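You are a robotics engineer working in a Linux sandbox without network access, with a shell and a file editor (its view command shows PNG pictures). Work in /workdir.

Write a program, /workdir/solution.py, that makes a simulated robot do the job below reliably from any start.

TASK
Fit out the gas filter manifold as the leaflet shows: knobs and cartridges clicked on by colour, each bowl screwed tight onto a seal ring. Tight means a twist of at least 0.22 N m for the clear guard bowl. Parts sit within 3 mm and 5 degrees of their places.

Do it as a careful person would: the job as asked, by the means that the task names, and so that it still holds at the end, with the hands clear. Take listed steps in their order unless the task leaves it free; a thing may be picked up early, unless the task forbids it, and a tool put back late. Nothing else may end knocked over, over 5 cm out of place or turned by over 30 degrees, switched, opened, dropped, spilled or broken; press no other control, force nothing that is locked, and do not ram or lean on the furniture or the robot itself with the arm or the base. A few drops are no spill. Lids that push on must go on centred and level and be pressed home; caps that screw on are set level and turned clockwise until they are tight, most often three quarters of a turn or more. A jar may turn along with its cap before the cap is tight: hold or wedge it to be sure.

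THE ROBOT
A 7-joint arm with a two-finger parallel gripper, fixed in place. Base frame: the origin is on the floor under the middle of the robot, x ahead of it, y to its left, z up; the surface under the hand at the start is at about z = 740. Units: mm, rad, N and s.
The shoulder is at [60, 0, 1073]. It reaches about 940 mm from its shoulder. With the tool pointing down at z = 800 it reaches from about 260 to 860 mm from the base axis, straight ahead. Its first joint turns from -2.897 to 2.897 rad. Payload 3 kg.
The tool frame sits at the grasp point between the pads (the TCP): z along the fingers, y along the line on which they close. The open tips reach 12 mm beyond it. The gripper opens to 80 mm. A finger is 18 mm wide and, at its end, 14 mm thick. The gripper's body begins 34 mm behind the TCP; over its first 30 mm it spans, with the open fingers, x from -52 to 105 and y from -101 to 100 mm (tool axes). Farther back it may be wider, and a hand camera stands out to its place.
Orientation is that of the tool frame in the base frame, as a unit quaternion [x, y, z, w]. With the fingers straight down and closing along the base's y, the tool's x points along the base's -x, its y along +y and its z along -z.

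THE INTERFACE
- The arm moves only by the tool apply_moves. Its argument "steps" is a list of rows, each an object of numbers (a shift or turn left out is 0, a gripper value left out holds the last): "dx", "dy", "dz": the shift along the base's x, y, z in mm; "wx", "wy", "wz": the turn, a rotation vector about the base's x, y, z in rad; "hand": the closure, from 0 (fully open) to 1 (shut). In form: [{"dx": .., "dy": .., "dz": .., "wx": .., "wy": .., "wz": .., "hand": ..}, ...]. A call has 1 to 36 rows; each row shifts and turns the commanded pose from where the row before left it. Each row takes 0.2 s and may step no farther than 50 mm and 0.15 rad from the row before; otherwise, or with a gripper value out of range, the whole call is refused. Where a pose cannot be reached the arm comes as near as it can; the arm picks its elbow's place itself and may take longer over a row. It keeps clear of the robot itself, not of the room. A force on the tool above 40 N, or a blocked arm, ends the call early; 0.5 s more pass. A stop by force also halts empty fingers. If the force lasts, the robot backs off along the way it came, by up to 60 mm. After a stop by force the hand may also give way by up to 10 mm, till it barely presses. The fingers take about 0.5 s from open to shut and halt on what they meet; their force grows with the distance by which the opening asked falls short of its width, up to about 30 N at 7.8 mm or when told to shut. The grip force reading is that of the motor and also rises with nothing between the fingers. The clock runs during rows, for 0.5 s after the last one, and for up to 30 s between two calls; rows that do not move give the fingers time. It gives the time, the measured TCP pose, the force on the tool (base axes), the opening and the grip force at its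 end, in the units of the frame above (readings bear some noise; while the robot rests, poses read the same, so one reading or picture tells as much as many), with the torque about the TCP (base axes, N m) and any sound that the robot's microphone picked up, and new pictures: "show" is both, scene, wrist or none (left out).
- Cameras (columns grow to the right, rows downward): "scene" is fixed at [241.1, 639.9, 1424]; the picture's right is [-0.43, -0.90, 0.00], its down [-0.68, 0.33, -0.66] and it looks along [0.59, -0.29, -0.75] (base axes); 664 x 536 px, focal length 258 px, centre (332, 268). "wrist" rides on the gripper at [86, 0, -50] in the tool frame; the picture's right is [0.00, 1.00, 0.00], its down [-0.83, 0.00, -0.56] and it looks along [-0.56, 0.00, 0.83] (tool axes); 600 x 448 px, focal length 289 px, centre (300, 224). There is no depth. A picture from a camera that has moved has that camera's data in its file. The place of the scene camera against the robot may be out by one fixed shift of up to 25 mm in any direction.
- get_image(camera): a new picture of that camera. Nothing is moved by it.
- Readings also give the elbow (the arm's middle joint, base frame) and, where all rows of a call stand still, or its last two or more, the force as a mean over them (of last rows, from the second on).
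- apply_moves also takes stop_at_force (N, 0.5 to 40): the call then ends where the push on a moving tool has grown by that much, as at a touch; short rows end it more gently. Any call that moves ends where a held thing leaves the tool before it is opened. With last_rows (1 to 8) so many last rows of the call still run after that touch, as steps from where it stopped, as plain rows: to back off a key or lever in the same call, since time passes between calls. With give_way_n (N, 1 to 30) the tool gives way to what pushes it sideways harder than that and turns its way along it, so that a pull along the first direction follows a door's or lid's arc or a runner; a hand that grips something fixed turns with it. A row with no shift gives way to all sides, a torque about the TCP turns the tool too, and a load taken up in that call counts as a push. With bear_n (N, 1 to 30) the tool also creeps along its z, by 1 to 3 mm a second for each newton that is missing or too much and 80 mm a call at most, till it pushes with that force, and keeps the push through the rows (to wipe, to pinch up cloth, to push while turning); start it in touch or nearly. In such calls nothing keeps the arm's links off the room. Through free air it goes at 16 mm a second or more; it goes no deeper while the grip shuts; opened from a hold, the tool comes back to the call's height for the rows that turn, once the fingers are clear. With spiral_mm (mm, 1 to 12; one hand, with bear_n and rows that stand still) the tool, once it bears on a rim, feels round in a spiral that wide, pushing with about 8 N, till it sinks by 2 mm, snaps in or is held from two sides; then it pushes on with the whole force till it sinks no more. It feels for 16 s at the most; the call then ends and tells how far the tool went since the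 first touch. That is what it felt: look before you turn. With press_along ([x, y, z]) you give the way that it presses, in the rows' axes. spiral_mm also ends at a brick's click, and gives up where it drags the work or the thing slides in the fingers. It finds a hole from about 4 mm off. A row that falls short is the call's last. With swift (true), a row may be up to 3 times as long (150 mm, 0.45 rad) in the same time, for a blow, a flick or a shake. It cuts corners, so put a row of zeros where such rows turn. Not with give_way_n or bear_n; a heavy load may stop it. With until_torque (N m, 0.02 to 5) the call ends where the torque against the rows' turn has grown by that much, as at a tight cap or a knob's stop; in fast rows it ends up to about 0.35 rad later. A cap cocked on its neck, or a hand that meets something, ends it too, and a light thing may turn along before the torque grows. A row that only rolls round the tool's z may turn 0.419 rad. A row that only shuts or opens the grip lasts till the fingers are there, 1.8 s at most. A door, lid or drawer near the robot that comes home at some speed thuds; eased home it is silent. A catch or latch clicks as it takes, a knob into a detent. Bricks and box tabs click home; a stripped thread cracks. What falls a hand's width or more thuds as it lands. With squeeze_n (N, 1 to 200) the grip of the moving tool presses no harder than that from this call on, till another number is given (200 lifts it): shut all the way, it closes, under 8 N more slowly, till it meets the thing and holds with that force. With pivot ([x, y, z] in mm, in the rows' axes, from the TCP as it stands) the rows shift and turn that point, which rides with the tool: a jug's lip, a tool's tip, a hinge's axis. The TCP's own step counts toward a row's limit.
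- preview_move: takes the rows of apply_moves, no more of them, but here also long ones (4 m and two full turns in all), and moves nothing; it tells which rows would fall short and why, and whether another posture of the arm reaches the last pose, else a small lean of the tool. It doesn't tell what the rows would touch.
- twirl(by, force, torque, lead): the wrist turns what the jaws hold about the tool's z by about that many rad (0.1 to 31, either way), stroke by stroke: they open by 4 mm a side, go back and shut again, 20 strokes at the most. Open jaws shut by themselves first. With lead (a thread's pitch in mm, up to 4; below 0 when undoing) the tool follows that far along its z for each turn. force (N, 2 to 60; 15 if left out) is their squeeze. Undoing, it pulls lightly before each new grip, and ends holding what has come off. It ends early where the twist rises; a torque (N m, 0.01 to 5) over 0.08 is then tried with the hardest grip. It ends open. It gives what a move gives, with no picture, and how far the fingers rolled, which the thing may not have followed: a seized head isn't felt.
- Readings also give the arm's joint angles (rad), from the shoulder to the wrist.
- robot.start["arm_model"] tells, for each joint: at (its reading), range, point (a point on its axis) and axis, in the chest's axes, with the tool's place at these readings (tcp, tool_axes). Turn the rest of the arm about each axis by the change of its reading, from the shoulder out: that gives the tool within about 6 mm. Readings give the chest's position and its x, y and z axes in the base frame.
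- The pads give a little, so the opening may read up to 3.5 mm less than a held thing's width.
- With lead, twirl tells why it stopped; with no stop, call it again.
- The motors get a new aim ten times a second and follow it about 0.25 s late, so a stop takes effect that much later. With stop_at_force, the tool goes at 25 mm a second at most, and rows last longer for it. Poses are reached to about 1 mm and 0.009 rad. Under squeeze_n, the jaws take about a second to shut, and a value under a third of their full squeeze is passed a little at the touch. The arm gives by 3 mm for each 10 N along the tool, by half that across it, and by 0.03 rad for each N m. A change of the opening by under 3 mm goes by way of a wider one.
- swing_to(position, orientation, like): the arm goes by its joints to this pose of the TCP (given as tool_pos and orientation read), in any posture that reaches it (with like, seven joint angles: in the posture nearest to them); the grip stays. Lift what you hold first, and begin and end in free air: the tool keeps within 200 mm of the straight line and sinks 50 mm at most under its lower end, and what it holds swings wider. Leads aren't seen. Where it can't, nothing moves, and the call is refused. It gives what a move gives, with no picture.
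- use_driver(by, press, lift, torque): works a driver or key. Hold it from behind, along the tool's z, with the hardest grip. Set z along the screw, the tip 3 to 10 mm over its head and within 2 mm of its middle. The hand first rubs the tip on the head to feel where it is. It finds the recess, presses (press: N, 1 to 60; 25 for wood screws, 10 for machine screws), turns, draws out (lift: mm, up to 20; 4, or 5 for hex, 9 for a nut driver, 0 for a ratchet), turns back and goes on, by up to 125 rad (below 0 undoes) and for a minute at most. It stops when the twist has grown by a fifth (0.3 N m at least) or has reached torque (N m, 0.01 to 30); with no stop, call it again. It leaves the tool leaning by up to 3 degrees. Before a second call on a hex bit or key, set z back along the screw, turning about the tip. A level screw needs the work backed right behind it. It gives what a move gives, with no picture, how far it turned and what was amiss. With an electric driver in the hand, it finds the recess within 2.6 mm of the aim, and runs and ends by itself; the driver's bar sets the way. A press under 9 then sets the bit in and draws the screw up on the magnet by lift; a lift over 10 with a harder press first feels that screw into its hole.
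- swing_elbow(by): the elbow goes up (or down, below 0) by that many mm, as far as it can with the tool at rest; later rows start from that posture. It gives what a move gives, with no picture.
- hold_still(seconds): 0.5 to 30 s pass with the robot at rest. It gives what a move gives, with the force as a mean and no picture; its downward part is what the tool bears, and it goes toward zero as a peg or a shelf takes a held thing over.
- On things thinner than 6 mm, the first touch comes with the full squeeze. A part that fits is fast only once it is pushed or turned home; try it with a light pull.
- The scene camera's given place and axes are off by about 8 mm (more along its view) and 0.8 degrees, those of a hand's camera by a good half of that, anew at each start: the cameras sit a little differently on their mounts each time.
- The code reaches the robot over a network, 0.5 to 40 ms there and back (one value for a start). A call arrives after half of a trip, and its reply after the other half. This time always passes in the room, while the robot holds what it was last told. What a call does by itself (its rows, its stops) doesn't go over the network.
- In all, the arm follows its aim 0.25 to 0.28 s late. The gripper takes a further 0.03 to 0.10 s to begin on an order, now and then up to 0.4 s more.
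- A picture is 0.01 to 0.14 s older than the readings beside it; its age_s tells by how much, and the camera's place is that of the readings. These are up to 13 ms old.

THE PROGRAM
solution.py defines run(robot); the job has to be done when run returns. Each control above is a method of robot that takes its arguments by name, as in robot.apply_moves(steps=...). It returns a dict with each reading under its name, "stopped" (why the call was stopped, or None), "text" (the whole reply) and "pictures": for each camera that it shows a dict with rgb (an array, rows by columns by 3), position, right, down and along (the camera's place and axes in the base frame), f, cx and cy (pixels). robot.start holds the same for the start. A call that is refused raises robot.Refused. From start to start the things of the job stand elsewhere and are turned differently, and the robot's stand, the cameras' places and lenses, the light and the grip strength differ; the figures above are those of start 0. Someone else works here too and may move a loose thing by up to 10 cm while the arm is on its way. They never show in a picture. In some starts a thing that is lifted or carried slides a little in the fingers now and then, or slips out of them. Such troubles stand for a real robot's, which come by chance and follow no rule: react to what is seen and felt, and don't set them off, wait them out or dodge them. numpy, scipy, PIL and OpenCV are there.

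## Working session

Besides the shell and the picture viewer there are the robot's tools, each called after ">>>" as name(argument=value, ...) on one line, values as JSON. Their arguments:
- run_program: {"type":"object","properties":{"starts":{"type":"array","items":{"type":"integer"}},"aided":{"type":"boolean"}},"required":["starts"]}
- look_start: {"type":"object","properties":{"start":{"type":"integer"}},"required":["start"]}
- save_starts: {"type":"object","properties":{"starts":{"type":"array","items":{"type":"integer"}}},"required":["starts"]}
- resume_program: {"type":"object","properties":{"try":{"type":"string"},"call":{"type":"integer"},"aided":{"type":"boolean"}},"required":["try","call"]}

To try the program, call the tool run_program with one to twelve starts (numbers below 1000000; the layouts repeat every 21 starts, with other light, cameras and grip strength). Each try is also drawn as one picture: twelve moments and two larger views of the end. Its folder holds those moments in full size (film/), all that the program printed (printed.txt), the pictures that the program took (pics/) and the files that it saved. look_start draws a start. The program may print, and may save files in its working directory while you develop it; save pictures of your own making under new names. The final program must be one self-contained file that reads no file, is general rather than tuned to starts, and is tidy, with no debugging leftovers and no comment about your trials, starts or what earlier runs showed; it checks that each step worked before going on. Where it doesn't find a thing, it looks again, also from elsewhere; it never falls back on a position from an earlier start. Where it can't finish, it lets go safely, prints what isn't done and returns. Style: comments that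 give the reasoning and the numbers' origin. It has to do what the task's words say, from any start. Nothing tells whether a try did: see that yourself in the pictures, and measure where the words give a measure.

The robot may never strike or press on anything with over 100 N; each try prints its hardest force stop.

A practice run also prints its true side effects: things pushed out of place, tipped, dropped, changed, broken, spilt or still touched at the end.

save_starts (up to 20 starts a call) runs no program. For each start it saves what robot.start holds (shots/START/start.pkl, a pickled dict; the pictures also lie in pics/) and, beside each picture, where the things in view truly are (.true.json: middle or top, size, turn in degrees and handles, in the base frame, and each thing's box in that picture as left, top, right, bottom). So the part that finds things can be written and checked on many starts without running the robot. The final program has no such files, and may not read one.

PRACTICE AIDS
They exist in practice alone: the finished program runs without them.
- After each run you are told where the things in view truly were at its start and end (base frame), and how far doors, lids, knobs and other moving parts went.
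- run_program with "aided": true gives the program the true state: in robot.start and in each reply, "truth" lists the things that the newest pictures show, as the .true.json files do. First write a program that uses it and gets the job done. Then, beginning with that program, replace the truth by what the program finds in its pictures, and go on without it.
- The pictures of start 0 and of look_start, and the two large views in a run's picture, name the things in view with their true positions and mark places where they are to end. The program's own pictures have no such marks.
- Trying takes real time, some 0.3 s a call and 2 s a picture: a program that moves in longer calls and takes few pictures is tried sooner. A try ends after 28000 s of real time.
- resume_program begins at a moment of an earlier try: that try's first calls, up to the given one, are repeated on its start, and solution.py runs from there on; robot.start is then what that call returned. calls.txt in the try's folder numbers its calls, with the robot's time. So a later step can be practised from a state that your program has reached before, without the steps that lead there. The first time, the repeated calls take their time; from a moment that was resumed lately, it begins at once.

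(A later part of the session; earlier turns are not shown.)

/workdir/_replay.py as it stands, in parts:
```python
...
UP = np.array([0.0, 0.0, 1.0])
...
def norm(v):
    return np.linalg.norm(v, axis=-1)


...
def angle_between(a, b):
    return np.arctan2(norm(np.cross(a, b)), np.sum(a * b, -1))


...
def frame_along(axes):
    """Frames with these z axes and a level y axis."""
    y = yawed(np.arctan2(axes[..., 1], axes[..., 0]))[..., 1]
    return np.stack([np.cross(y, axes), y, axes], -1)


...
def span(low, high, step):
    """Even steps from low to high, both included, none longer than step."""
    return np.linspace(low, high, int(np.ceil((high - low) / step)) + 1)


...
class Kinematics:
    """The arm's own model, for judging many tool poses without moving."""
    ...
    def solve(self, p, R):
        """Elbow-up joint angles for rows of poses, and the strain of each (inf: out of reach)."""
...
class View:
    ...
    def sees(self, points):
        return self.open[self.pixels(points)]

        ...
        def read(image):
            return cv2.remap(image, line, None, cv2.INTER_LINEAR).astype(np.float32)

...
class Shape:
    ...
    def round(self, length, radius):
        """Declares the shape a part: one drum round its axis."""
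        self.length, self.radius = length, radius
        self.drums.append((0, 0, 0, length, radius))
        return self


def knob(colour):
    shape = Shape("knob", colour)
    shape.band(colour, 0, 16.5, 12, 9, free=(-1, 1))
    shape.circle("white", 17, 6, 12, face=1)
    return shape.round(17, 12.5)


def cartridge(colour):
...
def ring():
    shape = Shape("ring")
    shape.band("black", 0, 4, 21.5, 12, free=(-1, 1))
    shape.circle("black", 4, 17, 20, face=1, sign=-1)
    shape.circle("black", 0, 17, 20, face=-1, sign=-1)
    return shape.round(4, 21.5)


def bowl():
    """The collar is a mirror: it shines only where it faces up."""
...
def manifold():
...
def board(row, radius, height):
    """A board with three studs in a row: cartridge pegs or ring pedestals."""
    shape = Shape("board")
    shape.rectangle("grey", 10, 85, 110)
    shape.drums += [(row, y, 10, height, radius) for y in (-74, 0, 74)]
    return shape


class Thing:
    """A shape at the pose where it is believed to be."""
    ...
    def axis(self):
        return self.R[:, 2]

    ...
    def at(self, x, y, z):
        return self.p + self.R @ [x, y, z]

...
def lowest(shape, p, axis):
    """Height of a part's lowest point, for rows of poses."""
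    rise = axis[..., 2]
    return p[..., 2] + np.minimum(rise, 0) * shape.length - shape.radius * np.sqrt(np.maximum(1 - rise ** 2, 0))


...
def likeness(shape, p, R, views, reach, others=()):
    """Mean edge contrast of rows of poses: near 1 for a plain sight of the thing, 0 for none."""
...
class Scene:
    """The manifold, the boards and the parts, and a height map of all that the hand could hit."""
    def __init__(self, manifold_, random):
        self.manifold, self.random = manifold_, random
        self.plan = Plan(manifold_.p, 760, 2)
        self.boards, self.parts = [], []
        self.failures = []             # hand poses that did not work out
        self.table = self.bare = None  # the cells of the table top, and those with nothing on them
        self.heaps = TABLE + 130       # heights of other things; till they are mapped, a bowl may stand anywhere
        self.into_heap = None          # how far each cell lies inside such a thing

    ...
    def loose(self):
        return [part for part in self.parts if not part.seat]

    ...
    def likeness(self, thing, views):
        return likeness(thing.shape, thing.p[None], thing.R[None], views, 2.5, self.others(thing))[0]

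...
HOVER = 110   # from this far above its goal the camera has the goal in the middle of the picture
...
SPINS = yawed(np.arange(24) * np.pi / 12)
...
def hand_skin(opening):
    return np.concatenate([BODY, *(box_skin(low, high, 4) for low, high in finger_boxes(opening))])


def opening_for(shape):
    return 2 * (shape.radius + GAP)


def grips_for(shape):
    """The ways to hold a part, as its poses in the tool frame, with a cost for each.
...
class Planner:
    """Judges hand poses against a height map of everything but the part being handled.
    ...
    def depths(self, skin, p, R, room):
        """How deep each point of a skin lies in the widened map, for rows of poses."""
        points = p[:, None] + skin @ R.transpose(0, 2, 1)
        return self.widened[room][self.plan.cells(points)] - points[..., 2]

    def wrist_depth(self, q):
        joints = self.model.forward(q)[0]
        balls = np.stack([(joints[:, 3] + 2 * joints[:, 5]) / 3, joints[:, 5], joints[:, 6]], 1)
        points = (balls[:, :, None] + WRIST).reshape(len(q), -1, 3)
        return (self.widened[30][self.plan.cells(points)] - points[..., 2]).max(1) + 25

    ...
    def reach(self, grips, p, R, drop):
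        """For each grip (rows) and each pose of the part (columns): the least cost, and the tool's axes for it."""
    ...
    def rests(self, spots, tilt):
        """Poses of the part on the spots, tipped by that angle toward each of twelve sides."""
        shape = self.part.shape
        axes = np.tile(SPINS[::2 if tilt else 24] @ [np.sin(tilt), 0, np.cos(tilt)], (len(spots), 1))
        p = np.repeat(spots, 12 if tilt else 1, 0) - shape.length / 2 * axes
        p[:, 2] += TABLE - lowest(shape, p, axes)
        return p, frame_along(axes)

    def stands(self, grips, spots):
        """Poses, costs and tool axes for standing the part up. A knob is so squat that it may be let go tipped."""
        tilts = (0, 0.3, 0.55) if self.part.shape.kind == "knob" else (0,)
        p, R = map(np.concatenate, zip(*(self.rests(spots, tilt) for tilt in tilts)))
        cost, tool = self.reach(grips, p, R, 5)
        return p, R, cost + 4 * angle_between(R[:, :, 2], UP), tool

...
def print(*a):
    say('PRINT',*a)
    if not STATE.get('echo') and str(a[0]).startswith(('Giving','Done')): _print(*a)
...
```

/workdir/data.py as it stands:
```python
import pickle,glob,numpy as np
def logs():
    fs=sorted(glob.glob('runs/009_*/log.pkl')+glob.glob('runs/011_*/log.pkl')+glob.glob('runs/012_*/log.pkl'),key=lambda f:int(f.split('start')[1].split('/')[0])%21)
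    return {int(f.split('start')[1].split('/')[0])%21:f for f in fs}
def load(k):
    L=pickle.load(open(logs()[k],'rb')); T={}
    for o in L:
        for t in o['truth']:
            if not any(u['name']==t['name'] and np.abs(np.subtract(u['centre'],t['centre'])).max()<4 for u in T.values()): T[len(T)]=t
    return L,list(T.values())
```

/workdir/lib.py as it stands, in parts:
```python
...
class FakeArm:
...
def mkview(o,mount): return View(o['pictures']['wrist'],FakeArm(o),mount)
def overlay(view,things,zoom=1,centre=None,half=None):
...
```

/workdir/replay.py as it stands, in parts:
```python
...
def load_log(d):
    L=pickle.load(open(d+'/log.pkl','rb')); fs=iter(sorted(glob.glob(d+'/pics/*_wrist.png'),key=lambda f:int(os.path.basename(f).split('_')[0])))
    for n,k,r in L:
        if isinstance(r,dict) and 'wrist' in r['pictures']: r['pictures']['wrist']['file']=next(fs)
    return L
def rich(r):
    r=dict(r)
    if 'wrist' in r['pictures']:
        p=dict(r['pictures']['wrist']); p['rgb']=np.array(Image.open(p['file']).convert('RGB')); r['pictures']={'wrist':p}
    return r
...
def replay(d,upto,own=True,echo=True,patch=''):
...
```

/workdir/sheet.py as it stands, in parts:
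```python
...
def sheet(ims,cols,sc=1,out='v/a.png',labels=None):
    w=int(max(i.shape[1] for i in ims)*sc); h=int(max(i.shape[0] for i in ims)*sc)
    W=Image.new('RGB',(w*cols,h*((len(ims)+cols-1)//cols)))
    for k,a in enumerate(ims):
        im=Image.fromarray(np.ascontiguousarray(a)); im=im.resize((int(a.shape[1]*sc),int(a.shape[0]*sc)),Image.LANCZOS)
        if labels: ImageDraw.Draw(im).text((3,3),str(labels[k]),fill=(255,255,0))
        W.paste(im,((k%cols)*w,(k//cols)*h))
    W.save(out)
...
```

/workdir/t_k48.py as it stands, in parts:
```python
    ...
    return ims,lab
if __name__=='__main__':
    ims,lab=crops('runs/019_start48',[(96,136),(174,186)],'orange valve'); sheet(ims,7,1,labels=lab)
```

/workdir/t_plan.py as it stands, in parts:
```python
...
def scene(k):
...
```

View /workdir/v/a.png

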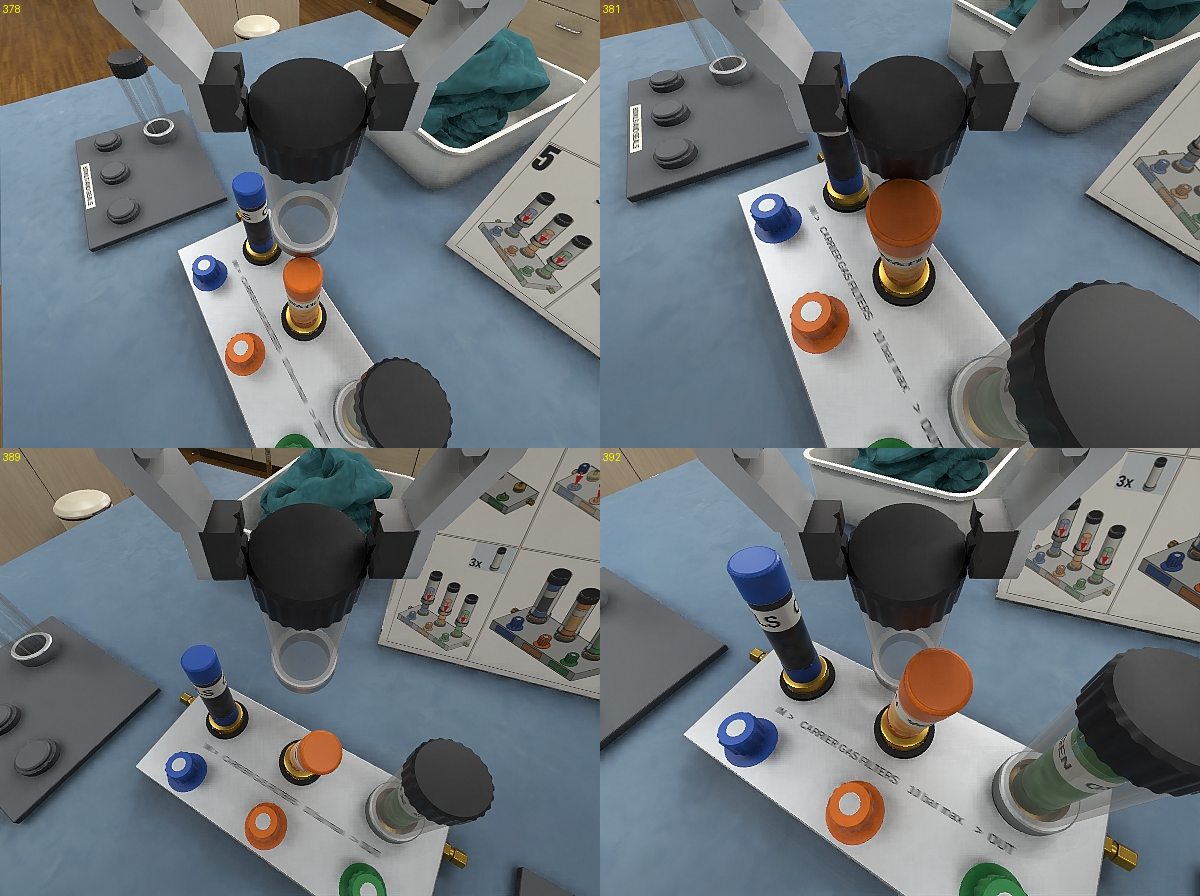

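```bash
cd /workdir && cat t_slide.py | head -40; cat > held.py <<'EOF'
# dev: every picture with a held part in a run: (call, view, part as believed before the slide search, pads)
import sys,pickle
from replay import *
def collect(d,upto=9999):
    patch='''
HELD=[]
_s2=search_slide
def search_slide(q,v,pads):
    r=_s2(q,v,pads); HELD.append(dict(n=STATE['n'],kind=q.shape.kind,colour=q.shape.colour,p=q.p.copy(),R=q.R.copy(),mount=JOB.mount.copy(),slide=r,M=(JOB.scene.manifold.p.copy(),JOB.scene.manifold.R.copy()))); return r
'''
    return replay(d,upto,echo=False,patch=patch)['HELD']
if __name__=='__main__':
    for d in sys.argv[1:]: pickle.dump(collect('runs/'+d),open(f'v/held_{d}.pkl','wb'))
EOF
(time python3 held.py 022_start106) 2>&1 | tail -4
```

```text
import sys,re,glob,numpy as np
for d in sys.argv[1:]:
    first=None; n=0; out=[]
    for l in open(d+'/notes.txt'):
        if 'PICK' in l: first=None; pk=l[14:].strip()[:60]; n+=1
        m=re.search(r'held (.*?) w (\S+) .* err \[(.*?)\] tilt (\S+) / (\S+)',l)
        if m:
            e=np.array(eval(m[3])); t=float(m[5])-float(m[4])
            if first is None: first=e,t
            if np.abs(e-first[0]).max()>2 or abs(t)>3.5: out.append(f'   {l[:13]} {pk} first {first[0]} now {e} tilt {m[4]}/{m[5]}')
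        if 'PRINT' in l and 'did not go' not in l or 'left the tool' in l or 'thud' in l: out.append('   '+l.strip()[:150])
    print(d,n,'picks'); print('\n'.join(out[:12]))

real	6m49.442s
user	8m36.774s
sys	0m2.092s
```

```bash
cd /workdir && cat > t_h2.py <<'EOF'
from lib import *
from replay import rich,load_log
d=sys.argv[1]; H={h['n']:h for h in pickle.load(open(f'v/held_{d}.pkl','rb'))}; L=load_log('runs/'+d)
mk={'knob':knob,'cartridge':cartridge,'bowl':lambda c:bowl(),'ring':lambda c:ring()}
ims=[];lab=[]
for n in map(int,sys.argv[2].split(',')):
    h=H[n]; v=mkview(rich(L[n][2]),h['mount']); q=Thing(mk[h['kind']](h['colour']),h['p']+h['slide'],h['R'])
    ims.append(overlay(v,[q],2,q.at(0,0,q.shape.length*.72),130)); lab.append((n,h['slide'][2].round(1)))
    sh=np.outer(span(-4,24,2),-UP); print(n,likeness(q.shape,h['p']+sh,np.tile(h['R'],(len(sh),1,1)),[v],1.5))
sheet(ims,2,1,labels=lab)
EOF
python3 t_h2.py 022_start106 350,378,389,475
```

```text
350 [0.51 0.66 0.71 0.7  0.37 0.32 0.27 0.24 0.19 0.18 0.08 0.14 0.19 0.18 0.22]
378 [0.01 0.06 0.05 0.08 0.12 0.13 0.23 0.31 0.31 0.2  0.08 0.09 0.11 0.13 0.13]
389 [-0.02  0.03  0.07  0.13  0.21  0.18  0.2   0.4   0.42  0.24  0.19  0.1   0.07  0.1   0.08]
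475 [0.39 0.71 0.77 0.57 0.25 0.23 0.18 0.18 0.16 0.15 0.13 0.17 0.12 0.15 0.13]
```

View /workdir/v/a.png

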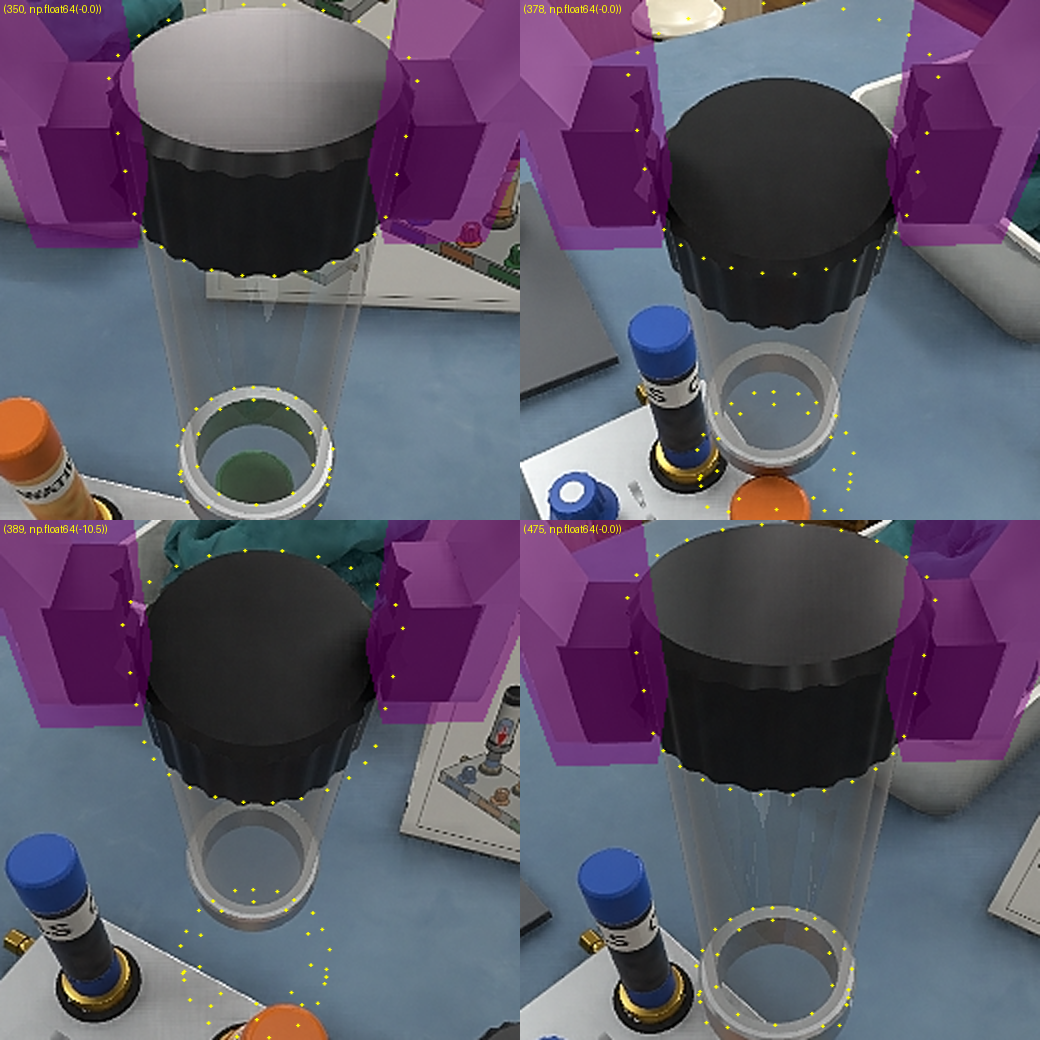

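```bash
cd /workdir && sed -n '/PICK orange knob/,/SEATED orange knob/p' runs/022_start114/notes.txt | grep -v "swing" | cut -c1-150 | head -70; echo ======; sed -n '/PICK blue knob/,/SEATED blue knob/p' runs/022_start115/notes.txt | grep -v "swing\|manifold moved" | cut -c1-150 | head -70
```

```text
[ 104    189] PICK orange knob [-136.0, -235.0, 13.0] slant 0 [0.0, 0.0, 21.0] R414 out0.0 sd0.0 roll0.1
[ 108    196]   like orange knob 0.82
[ 108    196]   flip knob 1 home 0.82 short 0.75
[ 110    202]   like orange knob 0.68
[ 114    210]  gripped w 23.50 grip [0.0, -0.0, 21.3]
[ 114    210] GOAL seat [-36.0, -0.0, 40.0] 0
[ 118    218]   held orange knob w 23.50 slide 4.00
[ 118    218]   manifold moved [-0.6, -0.2, 0.0] share [94.0, 94.0]
[ 120    221]   held orange knob w 23.50 slide -0.00
[ 120    221]   manifold moved [0.1, 0.0, 0.0] share [88.0, 88.0]
[ 126    227]   insert miss [-0.4, 0.3, 0.1]
[ 127    229] stop apply_moves stopped in row 5: the force on the tool changed by as much as was aske [0.3, 0.2, 1.2] z 803.50
[ 127    229]   above 14.22 tips 19.10
[ 127    229] FEEL
[ 128    234] stop apply_moves stopped in row 1: it sank and bears again, or is held from two sides;  [-0.7, 0.6, 0.9] z 794.40
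[ 129    235] stop apply_moves stopped in row 4: the force on the tool changed by as much as was aske [0.0, 0.5, 0.3] z 794.60
[ 129    235]   above 5.32 tips 10.17
[ 130    237] PRINT Trying again: the orange knob did not go onto its seat.
[ 130    237] GOAL seat [-36.0, -0.0, 40.0] 0
[ 133    242]   held orange knob w 23.70 slide -0.00
[ 133    242]   manifold moved [-0.1, 0.1, 0.0] share [93.0, 93.0]
[ 135    244]   held orange knob w 23.70 slide -0.00
[ 135    244]   manifold moved [0.0, -0.0, 0.0] share [90.0, 90.0]
[ 137    247]   insert miss [-0.3, -0.0, 0.2]
[ 138    249] stop apply_moves stopped in row 7: the force on the tool changed by as much as was aske [-1.0, 0.1, 0.7] z 802.70
[ 138    249]   above 13.42 tips 18.37
[ 138    249] FEEL
[ 139    253] stop apply_moves stopped in row 1: it sank and bears again, or is held from two sides;  [0.3, 1.3, 0.1] z 793.70
[ 140    255] stop apply_moves stopped in row 4: the force on the tool changed by as much as was aske [-0.3, -0.6, 1.2] z 793.90
[ 140    255]   above 4.62 tips 9.52
[ 141    257] PRINT Trying again: the orange knob did not go onto its seat.
[ 141    257] GOAL stand [-151.0, 90.0, 8.0] 0
[ 144    264]   held orange knob w 23.70 slide -0.00
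[ 146    266]   held orange knob w 23.70 slide -0.00
[ 147    269] stop apply_moves stopped in row 10: the force on the tool changed by as much as was ask [0.1, -0.5, -0.4] z 762.20
[ 149    272] HUNT [-151.0, 89.0, 8.0] ['orange knob']
[ 165    290]   like ring 0.83
[ 165    290]   like orange knob 0.99
[ 165    290]  found orange knob [-152.0, 89.0, 8.0] True missing 0
[ 165    290] PICK orange knob [-152.0, 89.0, 8.0] slant 0 [0.0, 0.0, 15.0] R498 out0.0 sd0.0 roll-0.1
[ 169    299]   like orange knob 1.00
[ 169    299]   flip knob 1 home 1.00 short 0.79
[ 171    305]   like orange knob 1.00
[ 178    315]  gripped w 23.50 grip [-0.2, -0.0, 14.5]
[ 178    315] GOAL seat [-36.0, -0.0, 40.0] 0
[ 181    321]   held orange knob w 23.50 slide -0.00
[ 181    321]   manifold moved [-0.2, 0.1, 0.0] share [94.0, 94.0]
[ 183    324]   held orange knob w 23.50 slide -0.00
[ 183    324]   manifold moved [0.2, -0.0, 0.0] share [89.0, 89.0]
[ 185    326]   insert miss [0.3, 0.1, -0.1]
[ 186    331] heard snap
[ 186    331] stop apply_moves stopped in row 21: the force on the tool changed by as much as was ask [0.2, 0.4, 0.1] z 786.20
[ 186    331]   above -0.30 tips 1.85
[ 188    334] SEATED orange knob
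======
[ 137    253] PICK blue knob [-112.0, -355.0, 13.0] slant 0 [0.0, 0.0, 21.0] R587 out0.0 sd0.0 roll0.1
[ 145    264]   like blue knob 0.76
[ 145    264]   flip knob 1 home 0.76 short 0.55
[ 148    271]   like blue knob 0.74
[ 152    278]  gripped w 23.60 grip [0.1, -0.0, 20.9]
[ 152    278] GOAL seat [-36.0, 88.0, 40.0] 0
[ 155    288]   held blue knob w 23.60 slide 0.00
[ 158    292]   held blue knob w 23.60 slide 0.00
[ 164    298]   insert miss [0.4, 0.2, -0.4]
[ 165    300] stop apply_moves stopped in row 8: the force on the tool changed by as much as was aske [0.5, -1.1, 2.5] z 805.10
[ 165    300]   above 12.22 tips 20.70
[ 165    300] FEEL
[ 166    307] stop apply_moves stopped in row 1: it sank and bears again, or is held from two sides;  [-0.9, -0.3, 0.9] z 798.30
[ 167    309] stop apply_moves stopped in row 6: the force on the tool changed by as much as was aske [0.0, 0.9, 0.7] z 798.00
[ 167    309]   above 5.12 tips 13.44
[ 168    311] PRINT Trying again: the blue knob did not go onto its seat.
[ 168    311] GOAL seat [-36.0, 88.0, 40.0] 0
[ 171    315]   held blue knob w 23.90 slide -0.00
[ 173    318]   held blue knob w 23.90 slide 0.00
[ 175    320]   insert miss [0.1, -0.2, 0.9]
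[ 176    322] stop apply_moves stopped in row 8: the force on the tool changed by as much as was aske [1.3, 2.3, 1.1] z 806.70
[ 176    322]   above 13.82 tips 22.33
[ 176    322] FEEL
[ 177    326] stop apply_moves stopped in row 1: it sank and bears again, or is held from two sides;  [0.3, 0.4, 1.9] z 798.00
[ 178    328] stop apply_moves stopped in row 6: the force on the tool changed by as much as was aske [0.0, 0.5, 1.3] z 797.70
[ 178    328]   above 4.82 tips 13.36
[ 179    330] PRINT Trying again: the blue knob did not go onto its seat.
[ 179    330] GOAL stand [-168.0, 108.0, 8.0] 0
[ 182    340]   held blue knob w 23.90 slide 0.00
[ 184    342]   held blue knob w 23.90 slide -0.00
[ 185    344] stop apply_moves stopped in row 6: the force on the tool changed by as much as was aske [-0.6, 0.0, 1.2] z 767.70
[ 187    346] HUNT [-168.0, 109.0, 8.0] ['blue knob']
[ 206    369]   like ring 0.69
[ 206    369]   like ring 0.72
[ 206    369]   like bowl 0.81
[ 206    369]   like blue knob 1.00
[ 206    369]  found blue knob [-173.0, 98.0, 8.0] True missing 0
[ 206    369] PICK blue knob [-173.0, 98.0, 8.0] slant -15 [-3.1, 0.0, 18.1] R557 out-0.2 sd-0.1 roll0.6
[ 210    376]   like blue knob 1.00
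[ 210    376]   flip knob 1 home 1.00 short 0.79
[ 212    382]   like blue knob 1.00
[ 217    390]  gripped w 23.80 grip [-3.1, -0.0, 16.9]
[ 217    390] GOAL seat [-36.0, 88.0, 40.0] 0
[ 220    397]   held blue knob w 23.80 slide -0.00
[ 222    400]   held blue knob w 23.80 slide -0.00
[ 223    401]   insert miss [0.1, 0.0, 0.6]
[ 224    406] heard snap
[ 224    406] stop apply_moves stopped in row 23: the force on the tool changed by as much as was ask [0.3, -0.9, -0.5] z 788.90
[ 224    406]   above -0.20 tips 2.43
[ 226    409] SEATED blue knob
```

```bash
cd /workdir && cat > crop2.py <<'EOF'
# dev: crop2.py half zoom cols run:call:x,y,z ... crops of wrist pictures about base-frame points (tcp: the tool point)
from lib import *
from replay import rich,load_log
import re
ims=[];lab=[];half,zoom,cols=int(sys.argv[1]),float(sys.argv[2]),int(sys.argv[3]); C={}
for a in sys.argv[4:]:
    d,cs,pt=a.split(':')
    if d not in C:
        notes=open(f'runs/{d}/notes.txt').read().splitlines()
        m=re.search(r'mount (\[.*?\]) (\[.*?\])',next(l for l in notes if 'SURVEY' in l)); C[d]=load_log('runs/'+d),np.r_[eval(m[1]),np.array(eval(m[2]))/1000]
    L,mount=C[d]
    for c in map(int,cs.split(',')):
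        while not(isinstance(L[c][2],dict) and 'wrist' in L[c][2]['pictures']): c-=1
        v=mkview(rich(L[c][2]),mount); v.open[:]=True; A=FakeArm(L[c][2])
        ims.append(overlay(v,[],zoom,A.p+A.R[:,2]*12 if pt=='tcp' else np.array(eval(pt),float),half)); lab.append((d[9:],c))
sheet(ims,cols,1,labels=lab)
EOF
python3 crop2.py 70 2 4 022_start114:108,110:474,-24,753 022_start114:118,133:tcp 022_start115:145,148:595,248,754 022_start115:155,171:tcp
```

```text
(no output)
```

View /workdir/v/a.png

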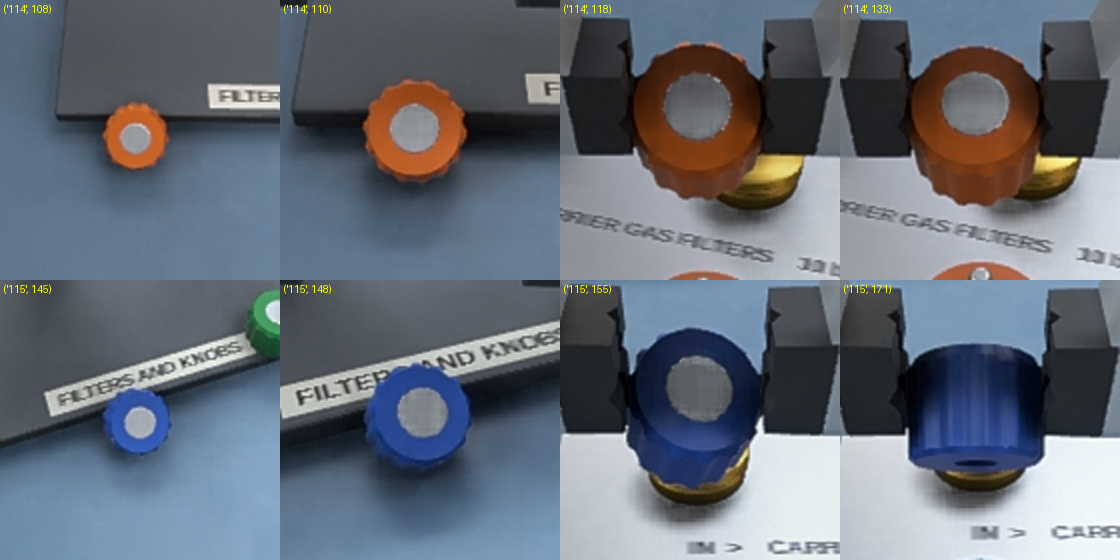

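```bash
cd /workdir && awk '/INSPECT cartridge/{f=1} f' runs/022_start108/notes.txt | grep  "PICK\|GOAL\|HUNT\|found\|PRINT\|SEATED\|left the\|heard" | cut -c1-130 | head -60; for s in 109 113 115; do echo == $s; grep "PICK ring\|HUNT\|found\|PRINT\|SEATED ring\|heard thud\|INSPECT ring" runs/022_start$s/notes.txt | cut -c1-125; done
```

```text
[ 384    675] PICK bowl [43.0, 248.0, 70.0] slant 0 [0.0, 0.0, 110.0] R680 out0.0 sd0.0 roll-0.1
[ 394    693] GOAL seat [25.0, -88.0, 90.0] 0
[ 414    814] SEATED bowl
[ 414    814] PICK bowl [100.0, 387.0, 60.0] slant 15 [28.0, 0.0, 106.3] R811 out0.3 sd0.0 roll0.0
[ 425    833] GOAL seat [25.0, 0.0, 90.0] 0
[ 457    997] SEATED bowl
[ 457    997] HUNT [122.0, 331.0, 21.0] ['bowl']
[ 470   1013]  found bowl [121.0, 331.0, 21.0] False missing 0
[ 470   1013] PICK bowl [121.0, 331.0, 21.0] slant 105 [58.0, 0.0, -13.5] R794 out0.2 sd-0.1 roll-0.6
[ 479   1045] GOAL lay [-152.0, 109.0, 23.0] 90
[ 482   1055] stop apply_moves stopped in row 14: the held thing left the tool; the commanded pose is [0.4, -1.7, 1.0] z 805.20
[ 482   1055] PRINT Trying again: the arm was stopped on its way (stopped in row 14: the held thing left the tool; the commanded p
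[ 483   1056] HUNT [-1.0, 231.0, 64.0] ['bowl']
[ 496   1072]  found bowl [6.0, 236.0, 31.0] False missing 0
[ 496   1072] PRINT Trying again: the bowl is not in the fingers.
[ 496   1072] PICK bowl [6.0, 236.0, 31.0] slant 75 [58.0, 0.0, 17.5] R645 out-0.3 sd-0.1 roll0.3
[ 505   1106] GOAL lay [-152.0, 109.0, 23.0] 90
[ 514   1125] HUNT [-152.0, 110.0, 27.0] ['bowl']
[ 524   1139]  found bowl [-151.0, 110.0, 21.0] False missing 0
[ 524   1139] PICK bowl [-151.0, 110.0, 21.0] slant 75 [58.0, 0.0, 17.5] R443 out-0.2 sd-0.2 roll0.9
[ 534   1165] GOAL lay [-152.0, 109.0, 23.0] 90
[ 543   1180] HUNT [-151.0, 109.0, 27.0] ['bowl']
[ 553   1194]  found bowl [-151.0, 109.0, 21.0] False missing 0
[ 553   1194] PICK bowl [-151.0, 109.0, 21.0] slant 75 [58.0, 0.0, 17.5] R443 out-0.2 sd-0.2 roll0.9
[ 563   1219] GOAL lay [-152.0, 109.0, 23.0] 90
[ 572   1234] HUNT [-152.0, 108.0, 27.0] ['bowl']
[ 582   1248]  found bowl [-151.0, 109.0, 21.0] False missing 0
[ 582   1248] PICK bowl [-151.0, 109.0, 21.0] slant 75 [58.0, 0.0, 17.5] R442 out-0.2 sd-0.2 roll0.9
[ 592   1272] GOAL lay [-152.0, 109.0, 23.0] 90
[ 600   1286] HUNT [-151.0, 108.0, 26.0] ['bowl']
[ 610   1300]  found bowl [-150.0, 108.0, 21.0] False missing 0
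[ 610   1300] PICK bowl [-150.0, 108.0, 21.0] slant 75 [58.0, 0.0, 17.5] R443 out-0.2 sd-0.2 roll0.9
[ 625   1331] GOAL lay [-152.0, 109.0, 23.0] 90
[ 634   1347] HUNT [-152.0, 109.0, 24.0] ['bowl']
[ 644   1361]  found bowl [-151.0, 109.0, 21.0] False missing 0
[ 644   1361] PICK bowl [-151.0, 109.0, 21.0] slant 75 [58.0, 0.0, 17.5] R443 out-0.2 sd-0.2 roll0.9
[ 654   1388] GOAL lay [-152.0, 109.0, 23.0] 90
[ 663   1403] HUNT [-151.0, 108.0, 24.0] ['bowl']
[ 673   1417]  found bowl [-151.0, 109.0, 21.0] False missing 0
[ 673   1417] PICK bowl [-151.0, 109.0, 21.0] slant 75 [58.0, 0.0, 17.5] R443 out-0.2 sd-0.2 roll0.9
[ 684   1444] GOAL lay [-152.0, 109.0, 23.0] 90
[ 692   1459] HUNT [-151.0, 109.0, 23.0] ['bowl']
[ 702   1473]  found bowl [-151.0, 109.0, 21.0] False missing 0
[ 702   1473] PICK bowl [-151.0, 109.0, 21.0] slant 75 [58.0, 0.0, 17.5] R443 out-0.2 sd-0.2 roll0.9
[ 715   1505] GOAL lay [-152.0, 109.0, 23.0] 90
[ 723   1520] HUNT [-152.0, 110.0, 23.0] ['bowl']
[ 733   1534]  found bowl [-151.0, 110.0, 21.0] False missing 0
[ 733   1534] PICK bowl [-151.0, 110.0, 21.0] slant 75 [58.0, 0.0, 17.5] R444 out-0.2 sd-0.2 roll0.9
[ 743   1561] GOAL lay [-152.0, 109.0, 23.0] 90
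[ 751   1576] HUNT [-151.0, 108.0, 28.0] ['bowl']
[ 761   1590]  found bowl [-151.0, 108.0, 22.0] False missing 0
[ 761   1590] PICK bowl [-151.0, 108.0, 22.0] slant 75 [58.0, 0.0, 17.5] R442 out-0.2 sd-0.2 roll0.9
[ 771   1616] GOAL lay [-152.0, 109.0, 23.0] 90
[ 780   1632] PRINT Giving up: the tries at the bowls are used up.
[ 780   1632] PRINT Not done: the bowl at the blue station.
== 109
[ 126    230] PICK ring [-85.0, 246.0, 20.0] slant 15 [0.5, 0.0, 13.6] R604 out0.2 sd-0.2 roll-0.9
[ 159    288] SEATED ring
[ 159    288] PICK ring [-92.0, 319.0, 20.0] slant 15 [0.5, 0.0, 13.6] R648 out0.1 sd-0.3 roll-1.3
[ 172    315] PRINT Trying again: the arm was stopped on its way (stopped in row 18: the held thing left the tool; the comman
[ 173    316] HUNT [-69.0, 150.0, 55.0] ['ring']
[ 223    379]  found ring [-104.0, 181.0, 2.0] True missing 0
[ 223    379] PRINT Trying again: the ring is not in the fingers.
[ 223    379] PICK ring [-98.0, 393.0, 20.0] slant 0 [0.0, 0.0, 10.3] R696 out0.0 sd0.0 roll-0.8
[ 254    436] SEATED ring
[ 273    473] PICK ring [-103.0, 181.0, 2.0] slant 0 [0.0, 0.0, 13.7] R553 out0.0 sd0.0 roll1.3
[ 302    522] SEATED ring
[ 318    541] INSPECT ring 4 True []
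[ 318    541] INSPECT ring 4 True []
[ 318    541] INSPECT ring 4 True []
[ 362    625] HUNT [110.0, -307.0, 13.0] ['blue cartridge']
[ 375    641]  found blue cartridge [111.0, -306.0, 13.0] False missing 0
[ 394    687] HUNT [-152.0, -111.0, 13.0] ['blue cartridge']
[ 404    698]  found blue cartridge [-154.0, -110.0, 13.0] False missing 0
[ 513   1073] HUNT [110.0, 424.0, 21.0] ['bowl']
[ 532   1092]  found bowl [109.0, 425.0, 21.0] False missing 0
[ 551   1148] HUNT [-152.0, 112.0, 23.0] ['bowl']
[ 564   1162]  found bowl [-152.0, 112.0, 21.0] False missing 0
[ 624   1354] PRINT Done: all knobs, rings, cartridges and bowls are fitted.
== 113
[  42     48] HUNT [94.0, -144.0, 13.0] ['green cartridge']
[  54     92]  found green cartridge [95.0, -144.0, 13.0] False missing 0
[ 130    236] HUNT [-136.0, -206.0, 14.0] ['orange knob']
[ 140    249]  found orange knob [-136.0, -207.0, 14.0] False missing 0
[ 199    363] PICK ring [-82.0, 284.0, 20.0] slant 0 [0.0, 0.0, 13.7] R654 out0.0 sd0.0 roll-1.0
[ 214    391] PRINT Trying again: the arm was stopped on its way (stopped in row 9: the held thing left the tool; the command
[ 215    392] HUNT [-102.0, 194.0, 101.0] ['ring']
[ 338    545]  found ring [-123.0, 151.0, 2.0] True missing 0
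[ 338    545] PRINT Trying again: the ring is not in the fingers.
[ 338    545] PICK ring [-80.0, 358.0, 20.0] slant -15 [-0.5, 0.0, 13.6] R707 out0.1 sd-0.3 roll1.8
[ 374    612] SEATED ring
[ 397    663] PICK ring [-123.0, 151.0, 2.0] slant 0 [0.0, 0.0, 13.7] R539 out0.0 sd0.0 roll1.0
[ 430    717] SEATED ring
[ 430    717] PICK ring [-84.0, 210.0, 20.0] slant 0 [0.0, 0.0, 10.3] R605 out0.0 sd0.0 roll-0.1
[ 461    766] SEATED ring
[ 477    784] INSPECT ring 4 False []
[ 477    784] HUNT [25.0, -88.0, 28.0] ['ring']
[ 489    801]  found ring [18.0, -86.0, 40.0] True missing 0
[ 489    801] PRINT Trying again: the ring does not sit right.
[ 489    801] PICK ring [18.0, -86.0, 40.0] slant 0 [0.0, 0.0, 10.3] R588 out0.0 sd0.0 roll-0.1
[ 517    845] SEATED ring
[ 530    859] INSPECT ring 4 True []
[ 530    859] INSPECT ring 4 True []
[ 530    859] INSPECT ring 4 False []
[ 530    859] HUNT [25.0, -88.0, 28.0] ['ring']
[ 555    890] INSPECT ring 8 True []
[ 555    890]  found ring [25.0, -88.0, 28.0] False missing 0
[ 555    890] PRINT Trying again: the ring does not sit right.
[ 573    909] INSPECT ring 4 True []
[ 573    909] INSPECT ring 4 True []
[ 573    909] INSPECT ring 4 False []
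[ 573    909] HUNT [25.0, -88.0, 28.0] ['ring']
[ 585    926]  found ring [-7.0, 167.0, 10.0] False missing 0
[ 585    926] PRINT Trying again: the ring does not sit right.
[ 585    926] HUNT [-7.0, 167.0, 10.0] ['ring']
[ 625    974]  found ring [24.0, -89.0, 34.0] True missing 0
[ 625    974] PICK ring [24.0, -89.0, 34.0] slant 0 [0.0, 0.0, 10.3] R594 out0.0 sd0.0 roll0.2
[ 650   1018] SEATED ring
[ 663   1033] INSPECT ring 4 True []
[ 663   1033] INSPECT ring 4 True []
[ 663   1033] INSPECT ring 4 True []
[ 718   1133] HUNT [-151.0, 81.0, 14.0] ['green cartridge']
[ 731   1147]  found green cartridge [-151.0, 81.0, 13.0] False missing 0
[ 904   1700] PRINT Done: all knobs, rings, cartridges and bowls are fitted.
== 115
[  51     60] HUNT [85.0, 172.0, 19.0] ['bowl']
[  63    104]  found bowl [83.0, 174.0, 21.0] False missing 0
[ 168    311] PRINT Trying again: the blue knob did not go onto its seat.
[ 179    330] PRINT Trying again: the blue knob did not go onto its seat.
[ 187    346] HUNT [-168.0, 109.0, 8.0] ['blue knob']
[ 206    369]  found blue knob [-173.0, 98.0, 8.0] True missing 0
[ 269    475] PICK ring [-99.0, 222.0, 20.0] slant 0 [0.0, 0.0, 10.3] R684 out0.0 sd0.0 roll0.2
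[ 298    526] SEATED ring
[ 298    526] PICK ring [-108.0, 295.0, 20.0] slant 0 [0.0, 0.0, 10.3] R722 out0.0 sd0.0 roll0.1
[ 310    550] PRINT Trying again: the arm was stopped on its way (stopped in row 16: the held thing left the tool; the comman
[ 311    551] HUNT [0.0, 146.0, 59.0] ['ring']
[ 394    652]  found ring [-12.0, 195.0, 12.0] True missing 0
[ 394    652] PRINT Trying again: the ring is not in the fingers.
[ 394    652] PICK ring [-12.0, 195.0, 12.0] slant 0 [0.0, 0.0, 13.7] R746 out0.0 sd0.0 roll-0.5
[ 423    707] SEATED ring
[ 423    707] PICK ring [-114.0, 369.0, 20.0] slant 15 [0.5, 0.0, 13.6] R762 out0.3 sd0.0 roll0.0
[ 437    734] PRINT Trying again: the arm was stopped on its way (stopped in row 22: the held thing left the tool; the comman
[ 438    735] HUNT [15.0, 137.0, 65.0] ['ring']
[ 451    750]  found ring [3.0, 196.0, 11.0] False missing 0
[ 451    750] PRINT Trying again: the ring is not in the fingers.
[ 451    750] PICK ring [3.0, 196.0, 11.0] slant 15 [0.5, 0.0, 13.6] R757 out0.1 sd0.2 roll-1.9
[ 473    791] PICK ring [-169.0, 107.0, 2.0] slant 0 [0.0, 0.0, 13.7] R564 out0.0 sd0.0 roll-1.5
[ 505    844] SEATED ring
[ 521    862] INSPECT ring 4 True []
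[ 521    862] INSPECT ring 4 True []
[ 521    862] INSPECT ring 4 True []
[ 688   1319] HUNT [-150.0, -183.0, 22.0] ['bowl']
[ 700   1335]  found bowl [-150.0, -184.0, 21.0] False missing 0
[ 716   1374] HUNT [-150.0, -62.0, 94.0] ['bowl']
[ 729   1391]  found bowl [-148.0, -63.0, 59.0] True missing 0
[ 729   1391] PRINT Trying again: the bowl is not in the fingers.
[ 770   1542] PRINT Done: all knobs, rings, cartridges and bowls are fitted.
```

```bash
cd /workdir && cat > snap.py <<'EOF'
# dev: snap.py run call -> replays a run to that call and pickles the scene as plain data (v/snap_run_call.pkl)
import sys,pickle
from replay import *
d,n=sys.argv[1],int(sys.argv[2])
ns=replay('runs/'+d,n,echo=False); j=ns['JOB']; s=j.scene
th=lambda t:dict(kind=t.shape.kind,colour=t.shape.colour,p=t.p,R=t.R,standing=t.standing,seat=t.seat,drums=t.shape.drums)
pickle.dump(dict(mount=j.mount,manifold=th(s.manifold),boards=[th(b) for b in s.boards],parts=[th(q) for q in s.parts],failures=s.failures,
  maps={k:getattr(s,k) for k in('table','bare','heaps','into_heap')},corner=s.plan.corner,grip=j.grip and th(j.grip)),open(f'v/snap_{d}_{n}.pkl','wb'))
EOF
cat >> lib.py <<'EOF'
MK={'knob':lambda c:knob(c),'cartridge':lambda c:cartridge(c),'bowl':lambda c:bowl(),'ring':lambda c:ring(),'manifold':lambda c:manifold()}
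def unsnap(name):
    D=pickle.load(open(f'/workdir/v/snap_{name}.pkl','rb'))
    def th(t):
        shape=MK[t['kind']](t['colour']) if t['kind']!='board' else board(t['drums'][0][0],t['drums'][0][4],t['drums'][0][3])
        q=Thing(shape,t['p'],t['R'],t['seat']); q.standing=t['standing']; return q
    S=Scene(th(D['manifold']),np.random.default_rng(0)); S.plan.corner=D['corner']; S.boards=[th(b) for b in D['boards']]; S.parts=[th(q) for q in D['parts']]; S.failures=D['failures']
    for k,v in D['maps'].items(): setattr(S,k,v)
    return S,D['mount']
EOF
(time python3 snap.py 022_start108 526) 2>&1 | tail -3 & (time python3 snap.py 022_start113 216) 2>&1 | tail -3; wait
```

```text
real	1m58.835s
user	1m50.110s
sys	0m2.656s
real	3m13.497s
user	3m17.871s
sys	0m2.227s
```

```bash
cd /workdir && cat > t_108.py <<'EOF'
from lib import *
from replay import load_log
S,mount=unsnap('022_start108_526'); L=load_log('runs/022_start108'); model=Kinematics(L[0][2])
q=S.loose()[0]; print(q.p,q.axis,q.middle,lowest(q.shape,q.p,q.axis))
P=Planner(S,model,q); grips,costs=grips_for(q.shape)
cost,tool=P.reach(grips,q.p[None],frame_along(q.axis)[None],-0.8)
spots=P.spots(); print(spots)
st=P.stands(grips,spots)[2].min(1)
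for g,c,s in zip(grips,cost[:,0],st):
    if np.isfinite(c): print(round(np.degrees(np.arctan2(-g.axis[0],-g.axis[2]))),g.p,round(c,2),round(s,2))
flat=P.rests(spots,np.pi/2)
ng=[g for g in grips if angle_between(g.axis,-UP)<1.4]
on=P.stands(ng,spots[:1])[2].min(1,initial=np.inf,keepdims=True); r=P.reach(ng,*flat,-0.8)[0]+on
k=np.argmin(norm(flat[1][:,:,2]-q.axis)+norm(flat[0]-q.p)/50); print('predicted',flat[0][k],flat[1][k][:,2])
for g,c in zip(ng,r[:,k]):
    if np.isfinite(c): print('  next',round(np.degrees(np.arctan2(-g.axis[0],-g.axis[2]))),g.p,round(c,2))
print(r.min(0).reshape(3,12))
EOF
python3 t_108.py
```

```text
[408.41 211.96 763.15] [ 0.02  1.   -0.03] [409.4  271.42 761.22] 736.802725503956
[[408.75 270.51 740.  ]
 [410.75 200.51 740.  ]
 [408.75 130.51 740.  ]]
-105 [-57.96   0.    -9.53] 2.54 inf
-105 [-28.98   0.    -5.76] 2.5 inf
-105 [-28.98   0.    -1.76] 2.34 inf
60 [93.53  0.   56.  ] 0.34 inf
60 [93.53  0.   60.  ] 0.34 inf
75 [104.32   0.    29.95] 0.14 inf
75 [104.32   0.    33.95] 0.14 inf
75 [57.96  0.   17.53] 0.14 inf
75 [57.96  0.   21.53] 0.14 inf
75 [28.98  0.    9.76] 0.23 inf
75 [28.98  0.   13.76] 0.14 inf
90 [108.   0.   2.] 0.31 inf
90 [108.   0.   6.] 0.3 inf
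90 [60.  0.  2.] 0.43 inf
90 [60.  0.  6.] 0.41 inf
90 [30.  0.  2.] 0.66 inf
90 [30.  0.  6.] 0.65 inf
105 [57.96  0.   -9.53] 1.39 inf
105 [28.98  0.   -5.76] 1.72 inf
105 [28.98  0.   -1.76] 1.71 inf
predicted [408.75 211.01 762.5 ] [0. 1. 0.]
  next 45 [76.37  0.   78.37] 1.55
  next 45 [76.37  0.   82.37] 1.47
[[ inf  inf 1.81 1.47 1.48 2.4   inf  inf  inf  inf  inf  inf]
 [ inf  inf  inf 1.47 1.51 3.41  inf  inf  inf  inf  inf  inf]
 [ inf  inf  inf  inf 2.06  inf  inf  inf  inf 3.09  inf  inf]]
```

```bash
cd /workdir && cat >> t_108.py <<'EOF'
print('----')
skin=hand_skin(opening_for(q.shape))
for name,pp,RR in (('real',q.p,frame_along(q.axis)),('pred',flat[0][k],flat[1][k])):
  for g in grips:
    sl=round(np.degrees(np.arctan2(-g.axis[0],-g.axis[2])))
    if abs(sl) in (45,60) and norm(g.p)>100:
        R=(RR@SPINS)@g.R.T; p=pp-R@g.p
        for i in np.flatnonzero((R[:,2,2]<-0.3)&(np.abs(R[:,2,1])<0.1)):
            qq,s=model.solve(p[i:i+1],R[i:i+1])
            print(name,sl,g.p,'lean',np.degrees(np.arccos(-R[i,2,2])).round(1),'sunk',P.depths(skin,p[i:i+1],R[i:i+1],2).max().round(1),'strain',s,model.solve(p[i:i+1]+HOVER*UP,R[i:i+1])[1],'wrist',P.wrist_depth(qq),qq[0])
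EOF
python3 t_108.py | sed -n '/----/,$p'
```

```text
----
real -60 [-93.53   0.    56.  ] lean 31.9 sunk 7.6 strain [inf] [inf] wrist [-26.06] [ 1.69  0.83 -0.81  2.12  0.33  0.9   1.96]
real -60 [-93.53   0.    60.  ] lean 31.9 sunk 4.2 strain [inf] [inf] wrist [-29.45] [ 1.7   0.83 -0.81  2.12  0.32  0.91  1.96]
real -45 [-76.37   0.    78.37] lean 46.9 sunk 40.2 strain [inf] [inf] wrist [-9.2] [ 1.76  1.04 -0.88  1.94  0.29  1.19  1.96]
real -45 [-76.37   0.    82.37] lean 46.9 sunk 37.5 strain [inf] [inf] wrist [-11.93] [ 1.76  1.03 -0.88  1.93  0.29  1.2   1.96]
real 45 [76.37  0.   78.37] lean 46.9 sunk 3.9 strain [0.] [0.] wrist [-9.12] [ 1.    0.71 -0.09  1.93 -0.42  1.23 -0.35]
real 45 [76.37  0.   82.37] lean 46.9 sunk 1.2 strain [0.] [0.] wrist [-11.86] [ 1.    0.71 -0.09  1.92 -0.42  1.24 -0.36]
real 60 [93.53  0.   56.  ] lean 31.9 sunk -5.9 strain [0.] [0.] wrist [-26.02] [ 0.94  0.58 -0.09  2.12 -0.38  0.92 -0.4 ]
real 60 [93.53  0.   60.  ] lean 31.9 sunk -9.3 strain [0.] [0.] wrist [-29.42] [ 0.94  0.58 -0.09  2.12 -0.38  0.93 -0.4 ]
pred -60 [-93.53   0.    56.  ] lean 30.0 sunk -8.8 strain [inf] [inf] wrist [-30.61] [ 1.69  0.79 -0.8   2.16  0.31  0.86  1.96]
pred -60 [-93.53   0.    60.  ] lean 30.0 sunk -12.3 strain [inf] [inf] wrist [-34.07] [ 1.69  0.79 -0.8   2.16  0.31  0.87  1.96]
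pred -45 [-76.37   0.    78.37] lean 45.0 sunk 23.5 strain [inf] [inf] wrist [-14.42] [ 1.77  1.   -0.88  1.98  0.29  1.14  1.96]
pred -45 [-76.37   0.    82.37] lean 45.0 sunk 20.6 strain [inf] [inf] wrist [-17.25] [ 1.77  1.   -0.88  1.97  0.28  1.15  1.96]
pred 45 [76.37  0.   78.37] lean 45.0 sunk -1.2 strain [0.] [0.] wrist [-14.36] [ 0.99  0.68 -0.09  1.97 -0.43  1.19 -0.36]
pred 45 [76.37  0.   82.37] lean 45.0 sunk -4.0 strain [0.] [0.] wrist [-17.18] [ 0.99  0.68 -0.09  1.96 -0.43  1.2  -0.36]
pred 60 [93.53  0.   56.  ] lean 30.0 sunk -8.8 strain [0.] [0.] wrist [-30.58] [ 0.93  0.56 -0.09  2.15 -0.38  0.87 -0.41]
pred 60 [93.53  0.   60.  ] lean 30.0 sunk -12.3 strain [0.] [0.] wrist [-34.04] [ 0.93  0.55 -0.09  2.15 -0.38  0.88 -0.41]
```

```bash
cd /workdir && cat > t_113.py <<'EOF'
from lib import *
from replay import load_log,rich
S,mount=unsnap('022_start113_216'); L=load_log('runs/022_start113')
idx=[i for i in range(216,339) if isinstance(L[i][2],dict) and 'wrist' in L[i][2]['pictures']]; print(idx)
V=[mkview(rich(L[i][2]),mount) for i in idx]
q=Thing(ring(),S.manifold.at(-123,151,0),np.eye(3))
print([ (i,round(float(S.likeness(q,[v])),2)) for i,v in zip(idx,V) if v.sees(q.middle)])
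sheet([overlay(v,[q],1,q.middle,130) for v in V[:8]+V[-4:]],4,1,labels=idx[:8]+idx[-4:])
EOF
python3 t_113.py; sed -n '/215    392/,/338    545. PRINT/p' runs/022_start113/notes.txt | cut -c1-120 | grep -v swing | head -50
```

```text
[219, 222, 225, 228, 232, 235, 238, 244, 250, 253, 256, 259, 262, 265, 268, 271, 274, 277, 280, 283, 286, 289, 292, 295, 299, 305, 308, 311, 314, 317, 320, 323, 326, 332, 338]
[(219, 1.0), (222, 0.95), (225, 0.84), (228, 0.99), (232, 0.96), (235, 0.97), (238, 0.86), (244, 0.95), (250, 0.96), (253, 0.87), (256, 0.92), (259, 0.86), (262, 1.0), (265, 0.99), (268, 1.0), (271, 1.0), (274, 0.66), (280, 0.75), (305, 0.89), (308, 0.67), (317, 0.98), (320, 0.93), (338, 0.87)]
[ 215    392] HUNT [-102.0, 194.0, 101.0] ['ring']
[ 228    405]   like ring 0.72
[ 228    405]   like ring 0.88
[ 228    405]   like bowl 0.67
[ 228    405]   like green cartridge 0.78
[ 244    422]   like ring 0.78
[ 244    422]   like ring 0.88
[ 244    422]   like bowl 0.69
[ 244    422]   like bowl 0.69
[ 244    422]   like green cartridge 0.77
[ 259    438]   like ring 0.87
[ 259    438]   like bowl 0.72
[ 259    438]   like green cartridge 0.75
[ 271    454]   like ring 0.83
[ 271    454]   like bowl 0.83
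[ 271    454]   like bowl 0.69
[ 283    470]   like ring 0.86
[ 283    470]   like bowl 0.72
[ 295    486]   like ring 0.86
[ 295    486]   like bowl 0.80
[ 295    486]   like bowl 0.69
[ 320    522]   like blue cartridge 0.76
[ 338    545]   like blue cartridge 0.76
[ 338    545]   like ring 0.92
[ 338    545]  found ring [-123.0, 151.0, 2.0] True missing 0
[ 338    545] PRINT Trying again: the ring is not in the fingers.
```

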